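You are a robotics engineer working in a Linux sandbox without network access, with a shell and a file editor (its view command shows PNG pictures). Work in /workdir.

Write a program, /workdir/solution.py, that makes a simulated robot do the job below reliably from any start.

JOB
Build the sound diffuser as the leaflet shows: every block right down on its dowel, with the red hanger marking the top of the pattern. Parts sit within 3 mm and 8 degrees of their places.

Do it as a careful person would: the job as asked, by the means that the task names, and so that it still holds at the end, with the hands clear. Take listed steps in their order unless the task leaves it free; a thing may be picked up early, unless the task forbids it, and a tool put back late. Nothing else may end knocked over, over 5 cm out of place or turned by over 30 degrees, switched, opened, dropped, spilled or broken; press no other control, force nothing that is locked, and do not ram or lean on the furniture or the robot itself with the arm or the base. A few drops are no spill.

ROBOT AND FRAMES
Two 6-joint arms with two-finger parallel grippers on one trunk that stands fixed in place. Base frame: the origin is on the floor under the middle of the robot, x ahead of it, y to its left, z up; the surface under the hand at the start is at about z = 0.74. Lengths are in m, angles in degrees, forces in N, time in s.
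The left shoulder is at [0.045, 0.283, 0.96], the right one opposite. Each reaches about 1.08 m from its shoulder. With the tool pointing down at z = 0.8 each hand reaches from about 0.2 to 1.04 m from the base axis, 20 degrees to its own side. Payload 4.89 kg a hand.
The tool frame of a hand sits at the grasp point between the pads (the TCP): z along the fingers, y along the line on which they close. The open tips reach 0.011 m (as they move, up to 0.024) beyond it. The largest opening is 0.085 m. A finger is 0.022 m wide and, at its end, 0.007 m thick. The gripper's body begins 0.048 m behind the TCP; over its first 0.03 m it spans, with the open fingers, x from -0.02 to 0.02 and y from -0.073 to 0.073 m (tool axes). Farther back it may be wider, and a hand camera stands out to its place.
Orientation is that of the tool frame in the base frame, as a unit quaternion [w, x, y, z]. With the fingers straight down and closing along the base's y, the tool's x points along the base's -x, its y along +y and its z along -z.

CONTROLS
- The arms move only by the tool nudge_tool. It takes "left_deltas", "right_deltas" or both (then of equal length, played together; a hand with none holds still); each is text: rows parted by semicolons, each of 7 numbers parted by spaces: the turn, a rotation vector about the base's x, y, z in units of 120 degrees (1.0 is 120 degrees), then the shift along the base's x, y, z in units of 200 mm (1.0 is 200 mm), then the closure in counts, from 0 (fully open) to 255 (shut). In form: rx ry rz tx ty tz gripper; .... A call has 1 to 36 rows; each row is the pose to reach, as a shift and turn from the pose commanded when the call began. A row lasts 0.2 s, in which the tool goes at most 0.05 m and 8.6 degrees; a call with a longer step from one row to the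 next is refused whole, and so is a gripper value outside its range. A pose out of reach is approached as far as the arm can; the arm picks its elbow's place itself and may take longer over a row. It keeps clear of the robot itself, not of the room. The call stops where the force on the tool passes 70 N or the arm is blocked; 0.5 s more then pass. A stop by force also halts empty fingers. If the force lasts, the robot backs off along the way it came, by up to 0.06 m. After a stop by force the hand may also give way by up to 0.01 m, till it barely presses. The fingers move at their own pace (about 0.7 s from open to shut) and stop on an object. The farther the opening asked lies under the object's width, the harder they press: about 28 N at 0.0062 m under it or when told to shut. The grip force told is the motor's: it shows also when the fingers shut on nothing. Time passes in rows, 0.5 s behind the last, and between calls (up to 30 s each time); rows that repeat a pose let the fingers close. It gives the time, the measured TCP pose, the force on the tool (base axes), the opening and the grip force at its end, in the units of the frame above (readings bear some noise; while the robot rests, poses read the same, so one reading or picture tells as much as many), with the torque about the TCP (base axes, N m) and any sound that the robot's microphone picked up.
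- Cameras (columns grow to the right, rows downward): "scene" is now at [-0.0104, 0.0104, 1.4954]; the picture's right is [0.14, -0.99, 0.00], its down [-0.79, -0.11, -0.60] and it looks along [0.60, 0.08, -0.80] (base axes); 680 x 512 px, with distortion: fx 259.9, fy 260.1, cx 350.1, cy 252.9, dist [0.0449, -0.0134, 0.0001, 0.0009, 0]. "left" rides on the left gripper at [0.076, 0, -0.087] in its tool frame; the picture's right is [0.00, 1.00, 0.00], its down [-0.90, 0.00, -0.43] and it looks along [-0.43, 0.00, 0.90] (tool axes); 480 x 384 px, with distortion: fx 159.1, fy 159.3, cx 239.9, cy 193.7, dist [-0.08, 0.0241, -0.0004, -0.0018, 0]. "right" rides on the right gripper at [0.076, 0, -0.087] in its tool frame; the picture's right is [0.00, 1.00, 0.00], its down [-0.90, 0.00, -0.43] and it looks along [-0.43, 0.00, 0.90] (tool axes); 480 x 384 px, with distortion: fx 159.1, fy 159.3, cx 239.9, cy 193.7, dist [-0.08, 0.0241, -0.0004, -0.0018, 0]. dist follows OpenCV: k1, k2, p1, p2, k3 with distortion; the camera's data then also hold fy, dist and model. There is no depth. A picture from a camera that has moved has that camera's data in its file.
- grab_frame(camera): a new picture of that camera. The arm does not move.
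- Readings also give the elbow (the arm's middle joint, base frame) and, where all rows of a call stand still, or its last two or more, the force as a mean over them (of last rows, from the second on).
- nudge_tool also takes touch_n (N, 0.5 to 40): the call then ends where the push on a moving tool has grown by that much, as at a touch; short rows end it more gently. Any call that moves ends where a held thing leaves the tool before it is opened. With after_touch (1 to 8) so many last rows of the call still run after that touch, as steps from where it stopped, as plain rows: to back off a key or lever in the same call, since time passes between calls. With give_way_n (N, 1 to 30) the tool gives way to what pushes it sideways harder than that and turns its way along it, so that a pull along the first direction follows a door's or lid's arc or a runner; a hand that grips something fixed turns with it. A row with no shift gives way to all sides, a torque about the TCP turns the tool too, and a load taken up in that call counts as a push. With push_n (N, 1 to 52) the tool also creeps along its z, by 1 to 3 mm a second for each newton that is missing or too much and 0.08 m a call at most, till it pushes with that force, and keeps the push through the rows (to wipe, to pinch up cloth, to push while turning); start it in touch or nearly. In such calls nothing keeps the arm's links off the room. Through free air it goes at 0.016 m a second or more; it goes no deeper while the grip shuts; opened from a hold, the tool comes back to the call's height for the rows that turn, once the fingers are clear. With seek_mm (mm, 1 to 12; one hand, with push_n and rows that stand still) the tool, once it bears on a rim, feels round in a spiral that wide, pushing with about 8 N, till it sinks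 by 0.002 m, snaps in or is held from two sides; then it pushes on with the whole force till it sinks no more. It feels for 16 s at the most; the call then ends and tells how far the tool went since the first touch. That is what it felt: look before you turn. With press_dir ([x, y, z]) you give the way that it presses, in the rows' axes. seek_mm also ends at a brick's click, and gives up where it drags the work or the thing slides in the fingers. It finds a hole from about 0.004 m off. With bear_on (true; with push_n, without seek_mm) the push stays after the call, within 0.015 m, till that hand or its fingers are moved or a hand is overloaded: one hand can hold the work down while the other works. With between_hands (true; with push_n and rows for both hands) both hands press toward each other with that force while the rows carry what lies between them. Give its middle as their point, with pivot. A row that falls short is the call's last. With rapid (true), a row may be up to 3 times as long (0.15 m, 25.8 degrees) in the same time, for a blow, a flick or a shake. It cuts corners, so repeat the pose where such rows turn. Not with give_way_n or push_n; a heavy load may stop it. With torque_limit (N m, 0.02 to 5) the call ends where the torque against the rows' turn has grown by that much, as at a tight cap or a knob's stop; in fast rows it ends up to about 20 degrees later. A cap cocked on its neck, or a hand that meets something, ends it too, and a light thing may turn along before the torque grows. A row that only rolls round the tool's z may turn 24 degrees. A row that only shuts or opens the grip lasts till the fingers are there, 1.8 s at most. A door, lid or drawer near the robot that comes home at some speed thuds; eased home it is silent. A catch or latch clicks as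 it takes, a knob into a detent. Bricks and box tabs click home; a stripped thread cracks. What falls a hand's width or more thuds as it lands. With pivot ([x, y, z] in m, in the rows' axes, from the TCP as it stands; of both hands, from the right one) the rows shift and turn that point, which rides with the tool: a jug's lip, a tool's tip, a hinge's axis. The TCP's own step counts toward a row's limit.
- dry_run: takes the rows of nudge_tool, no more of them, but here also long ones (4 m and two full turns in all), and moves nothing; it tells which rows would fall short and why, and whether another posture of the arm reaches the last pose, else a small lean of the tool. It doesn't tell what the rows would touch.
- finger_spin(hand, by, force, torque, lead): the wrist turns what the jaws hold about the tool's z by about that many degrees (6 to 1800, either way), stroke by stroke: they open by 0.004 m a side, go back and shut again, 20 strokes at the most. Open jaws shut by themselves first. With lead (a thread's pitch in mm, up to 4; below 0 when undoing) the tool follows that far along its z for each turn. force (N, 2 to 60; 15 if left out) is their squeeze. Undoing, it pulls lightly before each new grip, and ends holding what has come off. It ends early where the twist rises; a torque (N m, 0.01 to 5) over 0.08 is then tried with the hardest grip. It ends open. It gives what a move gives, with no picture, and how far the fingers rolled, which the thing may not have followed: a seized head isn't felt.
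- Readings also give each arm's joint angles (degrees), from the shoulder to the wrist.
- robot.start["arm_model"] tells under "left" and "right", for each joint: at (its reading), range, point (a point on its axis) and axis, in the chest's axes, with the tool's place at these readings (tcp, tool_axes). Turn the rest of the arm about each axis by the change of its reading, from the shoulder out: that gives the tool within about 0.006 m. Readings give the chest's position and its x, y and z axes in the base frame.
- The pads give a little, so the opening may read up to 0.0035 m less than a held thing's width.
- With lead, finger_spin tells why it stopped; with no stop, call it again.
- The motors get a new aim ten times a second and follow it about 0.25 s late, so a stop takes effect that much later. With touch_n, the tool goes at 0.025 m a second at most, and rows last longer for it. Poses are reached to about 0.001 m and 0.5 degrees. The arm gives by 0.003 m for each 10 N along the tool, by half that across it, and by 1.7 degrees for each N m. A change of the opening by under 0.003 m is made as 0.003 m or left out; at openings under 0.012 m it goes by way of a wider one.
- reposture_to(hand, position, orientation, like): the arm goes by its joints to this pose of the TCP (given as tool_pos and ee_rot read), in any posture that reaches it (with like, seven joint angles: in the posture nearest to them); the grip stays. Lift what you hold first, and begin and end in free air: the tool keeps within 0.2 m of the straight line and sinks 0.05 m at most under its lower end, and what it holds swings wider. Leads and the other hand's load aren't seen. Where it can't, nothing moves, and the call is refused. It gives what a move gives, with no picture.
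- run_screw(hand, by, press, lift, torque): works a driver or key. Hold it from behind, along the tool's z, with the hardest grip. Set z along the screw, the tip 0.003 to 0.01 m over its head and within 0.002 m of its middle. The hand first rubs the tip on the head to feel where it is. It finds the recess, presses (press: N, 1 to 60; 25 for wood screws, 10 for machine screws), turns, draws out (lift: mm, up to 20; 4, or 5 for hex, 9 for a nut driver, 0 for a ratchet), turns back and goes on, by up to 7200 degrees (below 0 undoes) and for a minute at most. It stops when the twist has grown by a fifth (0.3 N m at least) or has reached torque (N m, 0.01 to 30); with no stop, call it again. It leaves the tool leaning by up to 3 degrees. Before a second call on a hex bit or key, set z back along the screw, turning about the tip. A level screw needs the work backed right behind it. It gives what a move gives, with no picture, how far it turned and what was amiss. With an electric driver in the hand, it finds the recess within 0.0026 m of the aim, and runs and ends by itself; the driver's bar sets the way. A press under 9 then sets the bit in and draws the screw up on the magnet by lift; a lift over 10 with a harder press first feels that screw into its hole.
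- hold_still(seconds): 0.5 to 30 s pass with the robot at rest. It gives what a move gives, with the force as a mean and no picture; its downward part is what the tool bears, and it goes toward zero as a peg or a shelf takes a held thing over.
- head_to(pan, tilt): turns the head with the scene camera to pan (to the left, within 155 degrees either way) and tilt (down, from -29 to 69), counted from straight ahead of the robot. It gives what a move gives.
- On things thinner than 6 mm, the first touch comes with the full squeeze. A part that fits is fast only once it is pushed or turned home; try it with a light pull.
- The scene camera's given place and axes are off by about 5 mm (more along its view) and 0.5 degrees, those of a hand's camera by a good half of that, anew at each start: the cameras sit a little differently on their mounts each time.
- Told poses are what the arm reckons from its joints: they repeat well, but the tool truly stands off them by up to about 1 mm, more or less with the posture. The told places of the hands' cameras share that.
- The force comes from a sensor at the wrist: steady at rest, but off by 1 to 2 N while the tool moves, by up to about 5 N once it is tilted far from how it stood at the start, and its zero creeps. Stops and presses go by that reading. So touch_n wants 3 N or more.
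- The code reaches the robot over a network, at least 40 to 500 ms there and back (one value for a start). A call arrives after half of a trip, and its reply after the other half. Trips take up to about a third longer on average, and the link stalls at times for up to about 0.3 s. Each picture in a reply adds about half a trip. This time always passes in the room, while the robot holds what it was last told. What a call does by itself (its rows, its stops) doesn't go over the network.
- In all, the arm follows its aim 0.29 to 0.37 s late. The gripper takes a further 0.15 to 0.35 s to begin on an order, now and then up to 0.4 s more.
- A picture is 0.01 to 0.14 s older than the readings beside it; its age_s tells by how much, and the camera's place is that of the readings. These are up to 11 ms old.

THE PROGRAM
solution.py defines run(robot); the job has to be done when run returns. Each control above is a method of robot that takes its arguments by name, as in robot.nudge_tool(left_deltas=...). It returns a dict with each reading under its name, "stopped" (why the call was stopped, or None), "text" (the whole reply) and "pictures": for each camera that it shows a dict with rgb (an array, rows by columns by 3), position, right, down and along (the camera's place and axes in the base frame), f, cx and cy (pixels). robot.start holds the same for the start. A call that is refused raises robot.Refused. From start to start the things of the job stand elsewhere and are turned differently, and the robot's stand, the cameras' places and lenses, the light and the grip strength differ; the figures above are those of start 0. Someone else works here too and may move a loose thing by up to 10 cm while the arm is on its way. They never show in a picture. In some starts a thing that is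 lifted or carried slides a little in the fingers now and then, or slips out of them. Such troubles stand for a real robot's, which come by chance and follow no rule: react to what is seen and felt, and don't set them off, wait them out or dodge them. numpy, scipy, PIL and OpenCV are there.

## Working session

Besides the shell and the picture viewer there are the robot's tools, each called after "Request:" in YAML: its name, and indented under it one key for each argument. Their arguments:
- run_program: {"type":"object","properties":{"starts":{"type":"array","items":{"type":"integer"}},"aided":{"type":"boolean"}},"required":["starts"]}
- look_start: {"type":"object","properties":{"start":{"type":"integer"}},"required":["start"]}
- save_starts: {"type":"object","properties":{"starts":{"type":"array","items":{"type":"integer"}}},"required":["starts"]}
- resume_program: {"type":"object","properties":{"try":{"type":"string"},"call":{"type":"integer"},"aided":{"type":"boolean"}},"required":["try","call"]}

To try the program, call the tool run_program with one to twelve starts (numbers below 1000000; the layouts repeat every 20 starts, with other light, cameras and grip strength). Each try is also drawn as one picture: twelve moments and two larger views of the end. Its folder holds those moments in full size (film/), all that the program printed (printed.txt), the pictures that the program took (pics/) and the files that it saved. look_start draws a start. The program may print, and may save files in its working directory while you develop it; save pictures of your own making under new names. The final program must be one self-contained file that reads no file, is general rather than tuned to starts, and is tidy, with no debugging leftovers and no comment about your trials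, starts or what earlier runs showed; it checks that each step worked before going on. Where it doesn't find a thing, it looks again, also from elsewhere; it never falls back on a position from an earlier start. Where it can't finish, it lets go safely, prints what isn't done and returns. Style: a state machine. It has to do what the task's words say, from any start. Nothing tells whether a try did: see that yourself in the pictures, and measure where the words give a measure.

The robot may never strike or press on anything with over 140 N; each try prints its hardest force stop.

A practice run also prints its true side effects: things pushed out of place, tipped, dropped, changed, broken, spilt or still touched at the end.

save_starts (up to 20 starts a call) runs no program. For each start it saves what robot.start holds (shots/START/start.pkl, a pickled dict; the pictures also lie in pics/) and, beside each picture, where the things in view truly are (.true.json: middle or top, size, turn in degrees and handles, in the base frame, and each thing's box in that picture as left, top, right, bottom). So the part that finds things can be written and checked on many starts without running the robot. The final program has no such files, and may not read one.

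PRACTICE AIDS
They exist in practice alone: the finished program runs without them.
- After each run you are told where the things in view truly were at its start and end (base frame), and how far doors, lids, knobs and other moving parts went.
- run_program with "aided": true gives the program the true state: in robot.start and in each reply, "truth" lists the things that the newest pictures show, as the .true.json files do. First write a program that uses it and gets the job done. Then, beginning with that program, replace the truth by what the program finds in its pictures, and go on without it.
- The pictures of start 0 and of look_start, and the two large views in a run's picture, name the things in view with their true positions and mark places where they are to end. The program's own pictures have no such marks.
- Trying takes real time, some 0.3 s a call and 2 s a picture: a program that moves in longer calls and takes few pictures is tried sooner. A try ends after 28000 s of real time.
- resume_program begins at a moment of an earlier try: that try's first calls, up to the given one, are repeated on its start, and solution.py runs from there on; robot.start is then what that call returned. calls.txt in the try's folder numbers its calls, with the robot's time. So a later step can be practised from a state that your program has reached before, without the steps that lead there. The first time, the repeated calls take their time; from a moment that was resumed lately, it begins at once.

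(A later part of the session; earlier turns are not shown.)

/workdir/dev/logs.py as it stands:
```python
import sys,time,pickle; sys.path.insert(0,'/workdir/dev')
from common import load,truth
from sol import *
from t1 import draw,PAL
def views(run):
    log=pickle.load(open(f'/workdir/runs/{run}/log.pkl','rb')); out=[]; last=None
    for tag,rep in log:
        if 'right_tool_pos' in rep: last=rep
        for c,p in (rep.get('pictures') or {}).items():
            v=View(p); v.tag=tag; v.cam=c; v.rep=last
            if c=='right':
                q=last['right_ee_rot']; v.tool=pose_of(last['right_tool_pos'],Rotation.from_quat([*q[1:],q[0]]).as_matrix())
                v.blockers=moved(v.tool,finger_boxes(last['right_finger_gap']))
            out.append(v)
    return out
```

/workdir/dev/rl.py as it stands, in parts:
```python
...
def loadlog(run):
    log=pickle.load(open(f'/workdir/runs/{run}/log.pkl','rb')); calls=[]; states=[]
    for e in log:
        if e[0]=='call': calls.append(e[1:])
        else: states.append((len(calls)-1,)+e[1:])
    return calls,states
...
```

```bash
cd /workdir/dev; cat > t31.py <<'E'
from rl import *
calls,states=loadlog(sys.argv[1])
for n in range(int(sys.argv[2]),int(sys.argv[3])):
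    c=calls[n]; r=c[2]
    if c[0]=='grab_frame':
        t=min(r.get('truth') or [None],key=lambda t:t and np.linalg.norm(t['centre']-tp)); print(n,'PIC',t and (np.round(t['centre'],3).tolist(),t['tilt'],t['yaw']))
    else: tp=np.array(r['right_tool_pos'])-[0,0,.04]; print(n,{k:v for k,v in c[1].items() if 'deltas' not in k},r['clock'],r['right_tool_pos'],r['right_finger_gap'],r['right_contact_force'],(r['stopped'] or '')[:80], r.get('sound',''))
    for s in states:
        if s[0]==n: print('     ',s[1:3],s[3]['board'][0][:2,3].round(3),s[3]['board'][2],len(s[3]['loose']),s[3]['grip'] is not None and (s[3]['grip'][:3,3]*1e3).round(1))
E
python t31.py 013_start35 206 230;  python t7.py 013_start35 206 230
```

```text
213 bl (2, 1) grip [ 0.5  0.  40.8] > [ 4.7  0.  37.3] true [  1.  40. -12.] t0 | [1.1 0.4 0.3] | [1.1 0.4 0.2] | true [-1. -0.  1.] t0 bmove [0.  0.2 0.2 0. ]
218 bl (2, 1) grip [ 4.9 -0.  37.5] > [ 0.7  0.  40.6] true [  1.  40. -12.] t0 | [-0.   0.1 52.9] | true [  1.  40. -12.] t0 bmove [ 0.3  0.  -0.2 -0.1]Traceback (most recent call last):
  File "/workdir/dev/t31.py", line 6, in <module>
    t=min(r.get('truth') or [None],key=lambda t:t and np.linalg.norm(t['centre']-tp)); print(n,'PIC',t and (np.round(t['centre'],3).tolist(),t['tilt'],t['yaw']))
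  File "/workdir/dev/t31.py", line 6, in <lambda>
    t=min(r.get('truth') or [None],key=lambda t:t and np.linalg.norm(t['centre']-tp)); print(n,'PIC',t and (np.round(t['centre'],3).tolist(),t['tilt'],t['yaw']))
                                                                                 ^^
NameError: name 'tp' is not defined. Did you mean: 't'?
```

```bash
cd /workdir/dev; sed -i 's/^calls,states=loadlog(sys.argv\[1\])/calls,states=loadlog(sys.argv[1]); tp=np.zeros(3)/' t31.py; python t31.py 013_start35 207 226; cat v.py; python v.py 013_start35 211 213 216 218 220
```

```text
207 {} 443.7 [0.7794, -0.1364, 0.8944] 0.064 [-0.7, -0.2, 0.5]  
208 PIC ([0.779, -0.137, 0.777], 0, 137.0)
      ('APPROACH', 'GRASP') [0.562 0.028] True 6 [-0.2  0.  41.7]
209 {'touch_n': 5} 448.1 [0.7797, -0.1362, 0.8184] 0.064 [0.2, -0.4, 0.5]  
210 {} 450.1 [0.7796, -0.1362, 0.8186] 0.0387 [0.0, -0.2, 1.0]  
211 PIC ([0.779, -0.137, 0.777], 0, 137.0)
      ('GRASP', 'CARRY') [0.562 0.028] True 5 [-0.   0.  40.7]
212 {} 455.6 [0.534, 0.0296, 0.9052] 0.0387 [0.2, 0.0, 0.2]  
213 PIC ([0.533, 0.029, 0.864], 0, 134.0)
      ('CARRY', 'INSERT') [0.562 0.028] True 5 [ 0.5  0.  40.8]
214 {'touch_n': 5} 461.5 [0.5343, 0.0282, 0.8387] 0.0387 [0.2, -0.3, 2.8]  
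215 {'touch_n': 15} 463.2 [0.5345, 0.0281, 0.8386] 0.0387 [0.4, -0.2, 1.8] stopped in row 5 (right hand): the force on the tool changed by as much as was a 
216 PIC ([0.533, 0.028, 0.798], 0, 134.0)
      ('INSERT', 'CARRY') [0.562 0.028] True 5 [ 4.7  0.  37.3]
217 {} 466.1 [0.5348, 0.0304, 0.902] 0.0387 [-0.5, -0.6, 0.0]  
218 PIC ([0.535, 0.031, 0.861], 2, 134.0)
      ('CARRY', 'INSERT') [0.562 0.028] True 5 [ 4.9 -0.  37.5]
219 {'touch_n': 5} 468.6 [0.5358, 0.0312, 0.8881] 0.0387 [-0.5, -1.2, 1.4] stopped in row 6 (right hand): the force on the tool changed by as much as was a 
220 PIC ([0.536, 0.031, 0.847], 2, 134.0)
      ('INSERT', 'CARRY') [0.562 0.028] False 5 [ 0.7  0.  40.6]
      ('CARRY', 'SURVEY') [0.562 0.028] False 5 [ 0.7  0.  40.6]
221 {} 471.6 [0.5296, 0.0472, 0.9644] 0.0387 [0.3, -1.9, 0.3]  
222 PIC ([0.545, 0.045, 0.927], 24, 127.0)
      ('SURVEY', 'CARRY') [0.562 0.028] True 5 [ 0.6  0.  40.4]
223 {} 475.0 [0.5414, 0.0398, 1.0376] 0.0387 [-0.2, -1.6, -0.3]  
224 {} 477.2 [0.5414, 0.0398, 1.0376] 0.0499 [-0.1, -1.5, 0.5]  
      ('CARRY', 'RECOVER') [0.562 0.028] True 5 [ 0.6  0.  40.4]
225 {} 478.5 [0.5414, 0.0398, 1.0376] 0.064 [-0.1, -1.5, 0.6]  
      ('RECOVER', 'SURVEY') [0.562 0.028] True 5 [ 0.6  0.  40.4]
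# v.py RUN n1 n2 ...: the pictures with the world's outlines at that time
from rl import *
calls,states=loadlog(sys.argv[1]); ims=[]
for n in map(int,sys.argv[2:]):
    while calls[n][0]!='grab_frame': n+=1
    m=min(s[0] for s in states if s[0]>=n); w,d=world_at(states,m); v=lview(calls,n,w,d)
    im=draw(v,[w.board]+w.board.blocks()+w.loose+([w.held] if w.held and m==n else []),2)[100:740,160:800].copy(); cv2.putText(im,str(n),(5,25),0,.8,(0,255,255),2); ims.append(im)
while len(ims)%3 and len(ims)>3: ims.append(ims[0]*0)
cv2.imwrite('/workdir/pics/a.png',np.vstack([np.hstack(ims[i:i+3]) for i in range(0,len(ims),3)]))
```

View /workdir/pics/a.png

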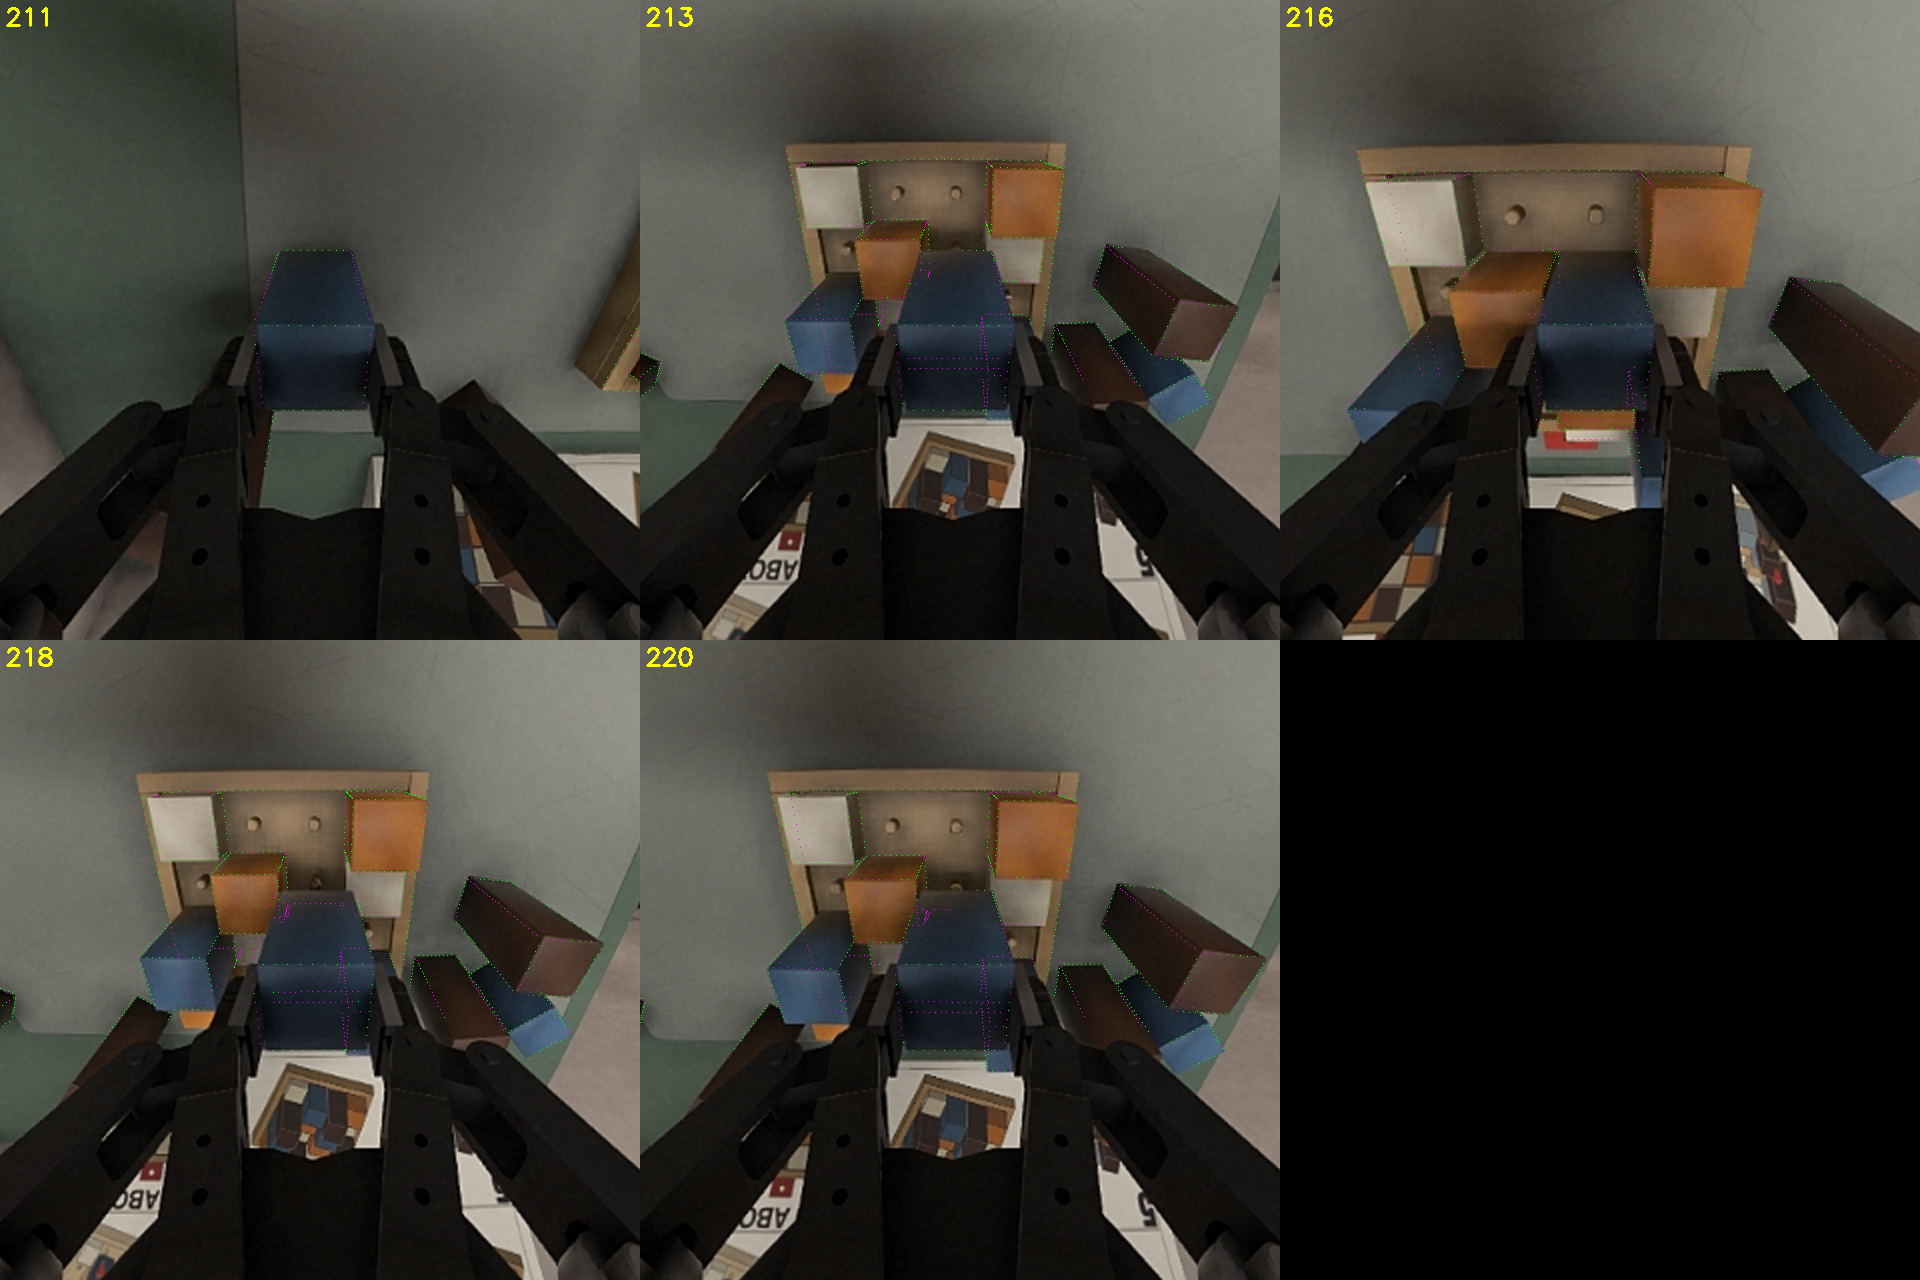

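```bash
cd /workdir; sed -n 110,310p dev/parts/2_vision.py
```

```text
        nearest = ((swatches ** 2).sum(1) - 2 * pixels @ swatches.T).argmin(-1)
        self.labels = np.array([LABEL[name] for name in names], np.uint8)[nearest]
        if self.blockers:
            self.labels[np.isfinite(self.ranges(self.blockers))] = LABEL["unseen"]

    def mat_colour(self, points, boxes=()):
        """The colour of the well lit mat, from points that lie on it; None if too few are seen."""
        points = points[self.sees(points, boxes)]
        if len(points) < 60:
            return None
        colours = np.maximum(self.colours(self.project(points)), 1)
        hues = tint(colours)[:, :2]
        company = (np.linalg.norm(hues[:, None] - hues[None, ::4], axis=-1) < 0.8).sum(1)
        colours = colours[np.linalg.norm(hues - hues[company.argmax()], axis=1) < 1.2]
        colour = np.median(colours, 0)
        return colour * np.percentile(colours[:, 1], 65) / colour[1]


# ------------------------------------------------------------------------ fitting poses to edges

PROFILE_STEP = 0.25  # pixels
EDGE_CONTRAST = 7.0  # grey levels per pixel

# Edge points of a thing in one view: where they are on it, where they project, their normals in the
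# picture, and the strength of the picture's edges at the offsets along these normals.
Scan = namedtuple("Scan", "view point pixel normal offsets strength")


def scan_edges(thing, view, boxes, reach):
    """Scans across those edges of a thing that the view should show, each by `reach` pixels."""
    point = apply(thing.pose, thing.edges.point)
    along, span_a, span_b = (vectors @ thing.pose[:3, :3].T for vectors in thing.edges[1:])
    pixel = view.project(point)
    tangent = unit(view.project(point + 0.001 * along) - pixel)
    normal = tangent[:, ::-1] * (1, -1)
    usable, faced = view.shows(pixel), np.zeros(len(point), bool)
    for span, other in ((span_a, span_b), (span_b, span_a)):
        facing = ((view.eye - point) * other).sum(1) < 0
        width = ((view.project(point + 0.1 * span) - pixel) * normal).sum(1) * 10
        inside = view.labels_at(pixel + 2 * normal * np.sign(width)[:, None])
        stranger = np.isin(inside, BLOCK_LABELS) & (inside != LABEL[thing.colour])
        usable &= ~facing | (np.abs(width) > 2.5)
        faced |= facing & ~(stranger & (thing.colour != "wood"))
    keep = np.flatnonzero(usable & faced)
    keep = keep[~hidden(view.eye, point[keep], [*view.blockers, *boxes])]
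    if len(keep) < 4:
        return None
    offsets = np.arange(-reach - 0.75, reach + 0.76, PROFILE_STEP)
    pixels = (pixel[keep, None, None] + offsets[:, None, None] * normal[keep, None, None]
              + np.array([-1.2, 0, 1.2])[:, None] * tangent[keep, None, None])
    profile = view.colours(pixels).mean(2)
    slope = profile[:, 4:] - profile[:, :-4]
    shade = slope.mean(-1, keepdims=True)
    strength = np.sqrt(shade[..., 0] ** 2 + 2 * ((slope - shade) ** 2).sum(-1))
    strength *= np.sqrt(120 / (profile.mean((1, 2))[:, None].clip(0) + 15))
    return Scan(view, thing.edges.point[keep], pixel[keep], normal[keep], offsets[2:-2], strength)


def ridges(scan):
    middle = scan.strength[:, 1:-1]
    peak = (middle > scan.strength[:, :-2]) & (middle >= scan.strength[:, 2:]) & (middle > EDGE_CONTRAST)
    return np.pad(peak, ((0, 0), (1, 1)))


def nearest_edges(scan):
    """The offset of the best edge in each scan line, and whether there is one."""
    merit = ridges(scan) * scan.strength / (1 + (scan.offsets / 1.5) ** 2)
    lines, best = np.arange(len(merit)), merit.argmax(1).clip(1, len(scan.offsets) - 2)
    before, at, after = (scan.strength[lines, best + k] for k in (-1, 0, 1))
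    fine = 0.5 * (before - after) / np.minimum(before - 2 * at + after, -1e-6)
    return scan.offsets[best] + PROFILE_STEP * fine.clip(-1, 1), merit.max(1) > 0


def pixel_rates(scan, pose, frame):
    """How fast the points cross their scan lines as they take a step along the axes of `frame`."""
    point = apply(pose, scan.point)
    pixel = scan.view.project(point)
    rate = np.column_stack([((scan.view.project(point + 1e-4 * axis) - pixel) * scan.normal).sum(1) / 1e-4
                            for axis in frame[:3, :3].T])
    return np.c_[rate, np.cross(apply(invert(frame), point), rate)]


def edge_weights(errors, found):
    return found / (0.25 ** 2 + errors ** 2)


def snap_to_edges(thing, views, boxes, spread, random):
    """Moves the thing, within about `spread`, to where most of its edges meet edges in the pictures."""
    scans = [scan for scan in (scan_edges(thing, view, boxes, 9) for view in views) if scan]
    if not scans:
        return
    rates = np.vstack([pixel_rates(scan, thing.pose, thing.pose) for scan in scans]).astype(np.float32)
    merit = np.vstack([ridges(scan) * scan.strength / (scan.strength + 12) for scan in scans])
    merit = ndimage.gaussian_filter1d(merit, 0.7 / PROFILE_STEP, axis=1, mode="constant") * 7
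    lines, best = np.arange(len(merit)), np.zeros(6)
    for share, count in ((1.0, 1500), (0.35, 500), (0.12, 300)):
        steps = best + np.r_[np.zeros((1, 6)), random.normal(size=(count, 6)) * spread * share]
        index = (steps.astype(np.float32) @ rates.T - scans[0].offsets[0]) / PROFILE_STEP + 0.5
        score = merit[lines, index.astype(int).clip(0, merit.shape[1] - 1)].mean(1)
        best = steps[(score - 0.004 * ((steps / spread) ** 2).sum(1)).argmax()]
    thing.pose = stepped(thing.pose, best)


def fit_pose(thing, views, boxes, spread, search=True):
    """Fits the thing's pose, which is known to about `spread` along and about its own axes.

    Returns the share of its edge points in sight that lie on an edge, and how many are in sight.
    """
    spread, expected = np.asarray(spread, float), thing.pose
    if search:
        snap_to_edges(thing, views, boxes, spread, np.random.default_rng(0))
    for last in (False, False, False, True):
        scans = [scan for scan in (scan_edges(thing, view, boxes, 2) for view in views) if scan]
        if not scans:
            thing.pose = expected
            return 0.0, 0
        errors, found = map(np.concatenate, zip(*map(nearest_edges, scans)))
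        if last:
            return np.mean(found & (np.abs(errors) < 0.8)), len(errors)
        rates = np.vstack([pixel_rates(scan, thing.pose, thing.pose) for scan in scans])
        step, drift = np.zeros(6), step_between(expected, thing.pose)
        for _ in range(4):
            weighted = rates.T * edge_weights(errors - rates @ step, found) / 6
            step = np.linalg.solve(weighted @ rates + np.diag(spread ** -2),
                                   weighted @ errors - drift / spread ** 2)
        thing.pose = stepped(thing.pose, step)


def resting_spread(thing, shift, yaw, lift=0.0003):
    """The spread of a thing that rests flat: it may only be shifted sideways and turned about z."""
    vertical = np.abs(thing.pose[2, :3]) > 0.7
    return np.r_[np.where(vertical, lift, shift), np.where(vertical, yaw, 0.05 * DEG)]


def colour_match(thing, views, boxes):
    """The share of the thing's surface in sight that has its colour, and how many points are in sight."""
    points, normals = apply(thing.pose, thing.skin), thing.normals @ thing.pose[:3, :3].T
    right = total = count = 0
    for view in views:
        facing = (unit(view.eye - points) * normals).sum(1)
        labels = view.labels_at(view.project(points))
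        seen = (facing > 0.2) & (labels != LABEL["unseen"]) & view.sees(points, boxes)
        right += facing[seen & (labels == LABEL[thing.colour])].sum()
        total += facing[seen].sum()
        count += seen.sum()
    return right / max(total, 1e-9), count


def shows_hole(block, view, boxes):
    """Whether the view shows a hole in the end that is taken for the block's top."""
    circle = np.array([turn(k * 45 * DEG * UP)[0] for k in range(8)])
    middles = block.half[2] * UP + lattice(*[(-0.002, 0, 0.002)] * 2, [0])
    rings = np.multiply.outer([0.4 * HOLE_RADIUS, 0.011], circle)
    points = apply(block.pose, middles[:, None, None] + rings)
    sight = view.eye - points.mean((0, 1, 2))
    facing = block.pose[:3, 2] @ unit(sight)
    if facing < max(0.4, 2.2 * np.linalg.norm(sight)) or not view.sees(points.reshape(-1, 3), boxes).all():
        return False
    inside, around = view.colours(view.project(points)).sum(-1).swapaxes(0, 1)
    return (inside.mean(1) < 0.85 * np.percentile(around, 25, axis=1)).any()


def fit_mount(board, views, mount):
    """Fits how the hand camera truly sits, and the board's pose, to views from several sides.

    Returns the correction to the camera's told pose and the share of edge points that agree.
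    """
    spread = np.r_[resting_spread(board, 0.02, 3 * DEG, 1e-5), 0.003, 0.003, 0.006, [0.4 * DEG] * 3]
    expected = board.pose = levelled(board.pose)
    for first in (True, False, False):
        marks = []
        for view in views:
            seen = Board(board.pose)
            if first:
                fit_pose(seen, [view], [], resting_spread(board, 0.003, DEG, 0.002))
            scan = scan_edges(seen, view, [], 2)
            if scan:
                offset, found = nearest_edges(scan)
                marks.append((scan, scan.pixel + offset[:, None] * scan.normal, found))
        if not marks:
            return mount, 0.0
        found = np.concatenate([found for _, _, found in marks])
        for softness in (8, 4, 2, 1, 1):
            errors = np.concatenate([((pixel - scan.view.project(apply(board.pose, scan.point)))
                                      * scan.normal).sum(1) for scan, pixel, _ in marks])
            rates = np.vstack([np.c_[pixel_rates(scan, board.pose, board.pose),
                                     -pixel_rates(scan, board.pose, scan.view.pose)] for scan, _, _ in marks])
            weighted = rates.T * edge_weights(errors / softness, found) / 6
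            drift = np.r_[step_between(expected, board.pose), step_between(np.eye(4), mount)]
            step = np.linalg.solve(weighted @ rates + np.diag(spread ** -2),
                                   weighted @ errors - drift / spread ** 2)
            board.pose, mount = stepped(board.pose, step[:6]), stepped(mount, step[6:])
            for view in views:
                view.pose = view.told @ mount
    return mount, np.mean(found & (np.abs(errors) < 0.8))
```

```bash
cd /workdir; cat dev/parts/3_finding.py
```

```text
# ---------------------------------------------------------------------------------- finding things

MAP_CELL = 0.004
FAIR_MERIT, SURE_MERIT = 0.4, 0.6
SEAT_OFFSET, SEAT_TURN = 0.004, 5 * DEG


def evidence_for(colour):
    """What each material in a pixel says about a thing of this colour being on its ray."""
    votes = np.full(len(LABEL), -1.0, np.float32)
    votes[BLOCK_LABELS] = -0.2
    votes[LABEL["unseen"]] = 0
    votes[LABEL[colour]] = 1
    return votes


def evidence(labels, votes):
    """The mean vote over the views (the first axis of `labels`) that see each point."""
    witnesses = (labels != LABEL["unseen"]).sum(0)
    return votes[labels].sum(0) / np.maximum(witnesses, min(len(labels), 1.5))


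class TableMap:
    """A grid over the table top, on which the views are laid at any height."""

    def __init__(self, table, views, boxes=()):
        self.table, self.views = table, views
        self.ranges = [view.ranges(boxes) for view in views]
        ticks = [np.arange(-half, half, MAP_CELL) for half in table.half]
        self.points = apply(table.pose, lattice(*ticks, [0])).reshape(len(ticks[0]), len(ticks[1]), 3)

    def labels(self, height):
        return np.array([view.labels_of(self.points + height * UP, ranges)
                         for view, ranges in zip(self.views, self.ranges)])

    def match(self, parts, yaws):
        """Slides a template over the table. Its parts are (map, weight, middle, size) of rectangles.

        Returns the best score at each grid point and the template's rotation for that score.
        """
        reach = max(np.linalg.norm(np.abs(middle) + np.divide(size, 2)) for _, _, middle, size in parts)
        ticks = np.arange(-int(reach / MAP_CELL) - 1, int(reach / MAP_CELL) + 2) * MAP_CELL
        scores = []
        for yaw in yaws:
            local = lattice(ticks, ticks) @ turn(yaw * UP)[:2, :2]
            score = 0
            for layer, weight, middle, size in parts:
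                cover = np.clip((np.divide(size, 2) - np.abs(local - middle)) / MAP_CELL + 0.5, 0, 1).prod(1)
                kernel = (weight * cover / cover.sum()).reshape(len(ticks), -1)
                score = score + cv2.filter2D(layer.astype(np.float32), -1, kernel,
                                             borderType=cv2.BORDER_CONSTANT)
            scores.append(score)
        return np.max(scores, 0), np.asarray(yaws)[np.argmax(scores, 0)]

    def peaks(self, scores, yaws, least, apart):
        """The poses on the table at the local bests of a match, best first."""
        peak = (scores == ndimage.maximum_filter(scores, int(apart / MAP_CELL))) & (scores > least)
        return [pose_of(self.points[i, j], self.table.pose[:3, :3] @ turn(yaws[i, j] * UP))
                for i, j in np.argwhere(peak)[np.argsort(-scores[peak])]]


def find_table(view):
    """The green table, and points on the grey mat that lies on it; None if the view doesn't show them."""
    ticks = np.arange(0.0, 1.4, 0.005), np.arange(-0.8, 0.8, 0.005)
    points = lattice(*ticks, [TABLE_Z]).reshape(len(ticks[0]), len(ticks[1]), 3)
    pixels = view.project(points)
    shades = tint(cv2.GaussianBlur(np.maximum(view.colours(pixels), 0), (0, 0), 1.0))
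    shades -= np.median(shades[view.shows(pixels)], 0)
    green = view.shows(pixels) & (shades[..., 0] < -3.8) & (shades[..., 1] > -1.2) & (shades[..., 2] > -5)
    patches, count = ndimage.label(ndimage.binary_opening(green, iterations=1))
    if not count:
        return None
    areas = np.bincount(patches.ravel())[1:]
    green = np.isin(patches, 1 + np.flatnonzero(areas > 0.08 * areas.max()))
    middle, size, yaw = cv2.minAreaRect(points[green][:, :2].astype(np.float32))
    if min(size) < 0.35 or max(size) > 1.2:
        return None
    table = Table(pose_of((*middle, TABLE_Z), turn(yaw * DEG * UP)), np.divide(size, 2))
    grey = view.mat_colour(points[(table.inset(points) > 0.03) & ~green & (shades[..., 0] < -1)][::5])
    if grey is None:
        return None
    view.label(grey)
    on_mat = (view.labels_at(pixels) == LABEL["mat"]) & (table.inset(points) > 0.03)
    return table, points[ndimage.binary_erosion(on_mat, iterations=2)][::3]


def find_board(table, views, former=None, boxes=()):
    """The board, by its wooden rim, its red hanger and its blocks; None if the views don't show it."""
    grid, filled = TableMap(table, views, boxes), former.filled if former else {}
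    wood = evidence(grid.labels(RIM_Z), evidence_for("wood"))
    around = np.isin(grid.labels(0), (LABEL["mat"], LABEL["green"])).mean(0)
    tops = {colour: evidence(grid.labels(FLOOR_Z + BLOCK_HEIGHT[colour]), evidence_for(colour))
            for colour in set(filled.values())}
    parts = [(tops[colour], 1 / GRID ** 2, Board.spot(cell)[:2], (BLOCK_SIDE, BLOCK_SIDE))
             for cell, colour in filled.items()]
    for axis, sign in itertools.product(np.eye(2), (-1, 1)):
        size = RIM_WIDTH * axis + BOARD_SIDE * (1 - axis)
        parts += [(wood, 0.25, sign * axis * (BOARD_SIDE - RIM_WIDTH) / 2, size),
                  (wood, -0.1, sign * axis * (BOARD_SIDE / 2 + RIM_WIDTH), size),
                  (around, 0.05, sign * axis * (BOARD_SIDE / 2 + 2 * RIM_WIDTH), size)]
    yaw = heading((invert(table.pose) @ former.pose)[:, 0]) if former else 0
    hanger = lattice(*[np.linspace(-0.4, 0.4, 5)] * 2, [0]) * HANGER_SIZE + HANGER_MIDDLE
    for pose in grid.peaks(*grid.match(parts, yaw + np.arange(-45, 45, 3) * DEG), 0.35, 0.1)[:3]:
        sides = quarter_turns(pose)
        red = [np.mean([view.labels_at(view.project(apply(side, hanger))) == LABEL["red"] for view in views])
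               for side in sides]
        if max(red) > 0.06 and sorted(red)[-2] < 0.3 * max(red):
            pose = sides[int(np.argmax(red))]
        elif len(filled) < GRID:
            continue
        board = Board(pose, filled)
        support, _ = fit_pose(board, views, [*boxes, *boxes_of(board.blocks())],
                              resting_spread(board, 0.003, 1.5 * DEG))
        if support > 0.6 or not former:
            return board
    return None


def refit_board(board, views, boxes):
    """The board as the views show it near its known pose; None if it isn't there.

    The two edges of its rim look alike, so the fit also starts from poses all around.
    """
    best, most = None, 0.0
    for shift in lattice(*[np.array([0, -1, 1, -2, 2]) * RIM_WIDTH / 2] * 2, [0]):
        trial = Board(levelled(board.pose) @ pose_of(shift), board.filled)
        support, count = fit_pose(trial, views, boxes + boxes_of(trial.blocks()),
                                  resting_spread(trial, 0.002, 0.7 * DEG, 0.0006))
        still = distance(trial.pose, board.pose) < 0.002
        if not shift.any() and (count < 25 or still and support > 0.95):
            return board if count < 25 else trial
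        merit = support + 0.02 * still - 0.01 * shift.any()
        if count >= 25 and support > (0.5 if still else 0.8) and merit > most:
            best, most = trial, merit
    return best


def find_leaflet(table, view):
    """The leaflet, by its white lower edge on the table; None if the view doesn't show it."""
    grid = TableMap(table, [view])
    labels = grid.labels(0)[0]
    paper, ground = labels == LABEL["white"], np.isin(labels, (LABEL["mat"], LABEL["green"]))
    layer, width = paper.astype(float) - ground, SHEET_SIZE[0]
    parts = [(layer, 0.5, (0, 0.012), (width, 0.016)), (layer, -0.3, (0, -0.012), (width, 0.016)),
             (layer, -0.1, (width / 2 + 0.02, 0.008), (0.03, 0.012)),
             (layer, -0.1, (-width / 2 - 0.02, 0.008), (0.03, 0.012))]
    away = heading(apply(invert(table.pose), table.pose[:3, 3] + X_AXIS)) - 90 * DEG
    best = None
    for pose in grid.peaks(*grid.match(parts, away + np.arange(-90, 90, 2) * DEG), 0.35, 0.1)[:2]:
        leaflet = Leaflet(pose @ pose_of(rotation=turn(SHEET_LEAN * X_AXIS)))
        support, _ = fit_pose(leaflet, [view], [], [0.008, 0.003, 0.004, DEG, 0.5 * DEG, 0.7 * DEG])
        if support > 0.35 and (best is None or support > best[0]):
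            best = support, leaflet


def plan_points(leaflet, shifts=np.zeros((1, 2))):
    """Dots on each tile of the leaflet's plan and, last, on its hanger; one set for each shift."""
    tiles = np.array([Board.spot(cell)[:2] for cell in Board.cells()]) / PITCH
    dots = np.vstack([tiles, [(0, GRID / 2 + 0.55)]])[:, None] + lattice(*[(-0.27, 0, 0.27)] * 2)
    flat = PLAN_MIDDLE + shifts[:, None, None] + dots * PLAN_PITCH
    return apply(leaflet.pose, np.pad(flat, ((0, 0),) * 3 + ((0, 1),)))


def read_plan(leaflet, view, boxes):
    """The colour of each cell in the leaflet's plan from above; None if it can't be read for sure."""
    points = plan_points(leaflet, lattice(*[np.arange(-0.02, 0.0201, 0.001)] * 2))
    shades = tint(np.maximum(view.colours(view.project(points)), 0))
    shades -= shades[:, :-1].mean((1, 2), keepdims=True)
    tiles, hanger = shades[:, :-1], shades[:, -1]
    inks = tint(list(PLAN_INKS.values()))
    misfit = np.linalg.norm(tiles[..., None, :] - (inks - inks.mean(0)), axis=-1).mean(2)
    redness = (hanger[..., 0] - 1.5 * hanger[..., 1]).mean(1)
    best = np.argmin(misfit.min(2).mean(1) - 0.05 * redness)
    chosen = linear_sum_assignment(np.repeat(misfit[best], GRID, axis=1))[1] // GRID
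    first, second = np.sort(misfit[best], axis=1)[:, :2].T
    if (redness[best] < 4 or (chosen != misfit[best].argmin(1)).any() or (first > 0.75 * second).any()
            or not view.sees(points[best].reshape(-1, 3), boxes).all()):
        return None
    return {cell: list(PLAN_INKS)[k] for cell, k in zip(Board.cells(), chosen)}


def overlap(block, boxes):
    """How deep the block's core reaches into the boxes."""
    core = apply(block.pose, block.body)
    return max([-box_distance(box, core).min() for box in boxes], default=-1.0)


def resting_guesses(table, views, colours, boxes):
    """Blocks that might stand or lie on the table, judged by the colours in the views."""
    grid = TableMap(table, views, boxes)
    heights = np.array([0.004, 0.012, 0.021, 0.034, 0.046, 0.070, 0.094])
    labels = [grid.labels(height) for height in heights]
    guesses = []
    for colour in colours:
        layers = np.array([evidence(layer, evidence_for(colour)) for layer in labels])
        length = BLOCK_HEIGHT[colour]
        for height, size, tipped in ((length, (BLOCK_SIDE, BLOCK_SIDE), 0),
                                     (BLOCK_SIDE, (length, BLOCK_SIDE), 90 * DEG)):
            within = layers[heights < height]
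            solid = (within.min(0) + within.mean(0)) / 2
            parts = [(solid, 1.5, (0, 0), size), (solid, -0.7, (0, 0), np.add(size, 0.016))]
            yaws = np.arange(0, 180 if tipped else 90, 7.5) * DEG
            for pose in grid.peaks(*grid.match(parts, yaws), 0.3, 0.03)[:2 * GRID]:
                guesses.append(Block(colour, pose @ pose_of(height / 2 * UP, turn(tipped * Y_AXIS))))
    return guesses


class Traces:
    """Where the views show a colour that none of the known things accounts for."""

    def __init__(self, colour, views, boxes, alike):
        """`boxes` are all the known things, `alike` those among them that may show this colour."""
        self.colour, self.views, self.boxes = colour, views, boxes
        self.ranges = [view.ranges(boxes, 2) for view in views]
        self.votes = []
        for view, ranges in zip(views, self.ranges):
            votes = evidence_for(colour)[view.labels]
            explained = view.ranges(grown(alike, 0.002), 2) <= ranges
            self.votes.append(cv2.GaussianBlur(np.where(explained, np.minimum(votes, 0), votes), (0, 0), 1))

    def votes_at(self, points):
        """For each view, its votes for the colour being at the points; none for points out of sight."""
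        for view, ranges, votes in zip(self.views, self.ranges, self.votes):
            pixels = view.project(points)
            reached = np.linalg.norm(points - view.eye, axis=-1) < view.sample(ranges, pixels) + 0.003
            yield view.sample(votes, pixels) * (reached & view.shows(pixels, 0))

    def spots(self, table, count):
        """The likeliest middles of unknown blocks, best first."""
        heights = np.arange(0.008, 0.2, 0.008)
        points = table.spots(0.008, 0, heights).reshape(len(np.arange(-table.half[0], table.half[0], 0.008)),
                                                        -1, len(heights), 3)
        votes = np.array(list(self.votes_at(points)))
        solid = ndimage.uniform_filter(votes.mean(0) + 0.5 * votes.min(0), 3) - heights
        peak = (solid == ndimage.maximum_filter(solid, 9)) & (solid > 0.15)
        return points[peak][np.argsort(-solid[peak])[:count]]

    def guesses(self, spot, random):
        """Blocks near the spot, turned in any way, whose outlines cover most of the traces."""
        half, _, _, _, body = block_shape(self.colour)
        faces = random.choice(3, 250, p=1 / half / np.sum(1 / half))
        normals = np.eye(3)[faces] * random.choice((-1, 1), (250, 1))
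        skin = half * np.where(normals, normals, random.uniform(-1, 1, (250, 3)))
        near = [box for box in self.boxes if box_distance(box, spot) < 0.08]

        def score(rotations, middles):
            points, facing = skin @ rotations.swapaxes(1, 2) + middles[:, None], normals @ rotations.swapaxes(1, 2)
            cover = sum((votes * np.maximum((unit(view.eye - points) * facing).sum(-1), 0)).mean(1)
                        for view, votes in zip(self.views, self.votes_at(points)))
            core = body[::3] @ rotations.swapaxes(1, 2) + middles[:, None]
            sunk = sum(np.maximum(-box_distance(box, core), 0).mean(1) for box in near)
            return cover / len(self.views) - 40 * sunk

        rotations = Rotation.from_quat(random.normal(size=(600, 4))).as_matrix()
        middles = spot + random.normal(0, 0.008, (600, 3))
        scores = score(rotations, middles)
        for count, share in zip(np.geomspace(60, 6, 14).astype(int), np.geomspace(1, 0.15, 14)):
            best = np.argsort(-scores)[:count]
            parents = np.repeat(best, 240 // count)
            turns = Rotation.from_rotvec(random.normal(0, 12 * DEG * share, (len(parents), 3))).as_matrix()
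            tried = turns @ rotations[parents], middles[parents] + random.normal(0, 0.006 * share, (len(parents), 3))
            tried_scores = score(*tried).reshape(count, -1)
            winners = tried_scores.argmax(1) + np.arange(count) * tried_scores.shape[1]
            better = tried_scores.max(1) > scores[best]
            rotations, middles, scores = rotations[best], middles[best], np.maximum(scores[best], tried_scores.max(1))
            rotations[better], middles[better] = tried[0][winners[better]], tried[1][winners[better]]
        blocks = [Block(self.colour, pose_of(middle, rotation)) for rotation, middle in zip(rotations, middles)]
        for block in blocks:
            if block.pose[2, 2] < 0:
                block.turn_over()
        return blocks


def block_merit(block, views, boxes, spread, search=True):
    """Fits a block to the views and tells, from 0 to 1, how well they bear it out."""
    support, count = fit_pose(block, views, boxes, spread, search)
    match, _ = colour_match(block, views, boxes)
    return support * match * min(1.0, count / 25)


def spread_of(block, shift, turned):
    """The spread of a block: one that rests flat on the table keeps its height and its posture."""
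    return resting_spread(block, shift, turned) if block.is_flat() else np.repeat([shift, turned], 3)


def between_pads(grip):
    """The nearest pose in the tool's frame at which a block lies flat between the pads."""
    across = grip[:3, np.abs(grip[1, :2]).argmax()]
    across = across * np.sign(across[1])
    change = unit(np.cross(across, Y_AXIS)) * np.arccos(min(across[1], 1.0))
    return pose_of(grip[:3, 3] * (1, 0, 1), turn(change) @ grip[:3, :3])


def off_seat(board, cell, views, boxes):
    """The block of a filled cell if the views show it clearly raised or turned, else None."""
    colour, boxes = board.filled[cell], boxes + board.without(cell).boxes()
    seat, spread = board.seat(cell, colour), np.repeat([0.001, 0.7 * DEG], 3)
    seated = block_merit(Block(colour, seat), views, boxes, spread, search=False)
    if seated > SURE_MERIT:
        return None
    guesses = [Block(colour, shifted(spun(seat, yaw * DEG), lift * UP))
               for yaw, lift in itertools.product(range(0, 90, 15), (0, DOWEL_Z - FLOOR_Z))]
    merits = [block_merit(block, views, boxes, spread * [1, 1, 3, 1, 1, 6]) for block in guesses]
    best = guesses[int(np.argmax(merits))]
    clear = max(merits) > max(SURE_MERIT, seated + 0.2)
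    return best if clear and not is_seated(board, cell, best) else None


def is_seated(board, cell, block):
    offset, turned = board.misfit(cell, block)
    return offset < SEAT_OFFSET and turned < SEAT_TURN


def is_framed(block, views):
    """Whether the views show all of the block with room around it: one if it stands, else two."""
    corners = apply(block.pose, lattice(*[(-1, 1)] * 3) * (block.half + 0.008))
    return sum(view.sees(corners).all() for view in views) >= (1 if block.is_flat() and block.is_upright() else 2)


def confirm_blocks(guesses, views, wanted, boxes, least_merit):
    """Those guesses that the views bear out best, up to `wanted[colour]` of each colour."""
    def merit(block, shift, turned):
        handicap = 0 if block.is_flat() else 0.1
        return block_merit(block, views, boxes, spread_of(block, shift, turned)) - handicap

    merits = {block: merit(block, 0.003, 6 * DEG) for block in guesses if overlap(block, boxes) < 0.003}
    found = []
    while merits:
        best = max(merits, key=merits.get)
        if merits.pop(best) < least_merit:
            break
        if sum(block.colour == best.colour for block in found) == wanted[best.colour]:
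            continue
        if is_framed(best, views):
            found.append(best)
        boxes = boxes + best.boxes()
        for block in list(merits):
            if overlap(block, best.boxes()) > 0:
                del merits[block]
            elif any(hidden(view.eye, apply(block.pose, block.body), best.boxes()).any() for view in views):
                merits[block] = merit(block, 0.002, 4 * DEG)
    return found
```

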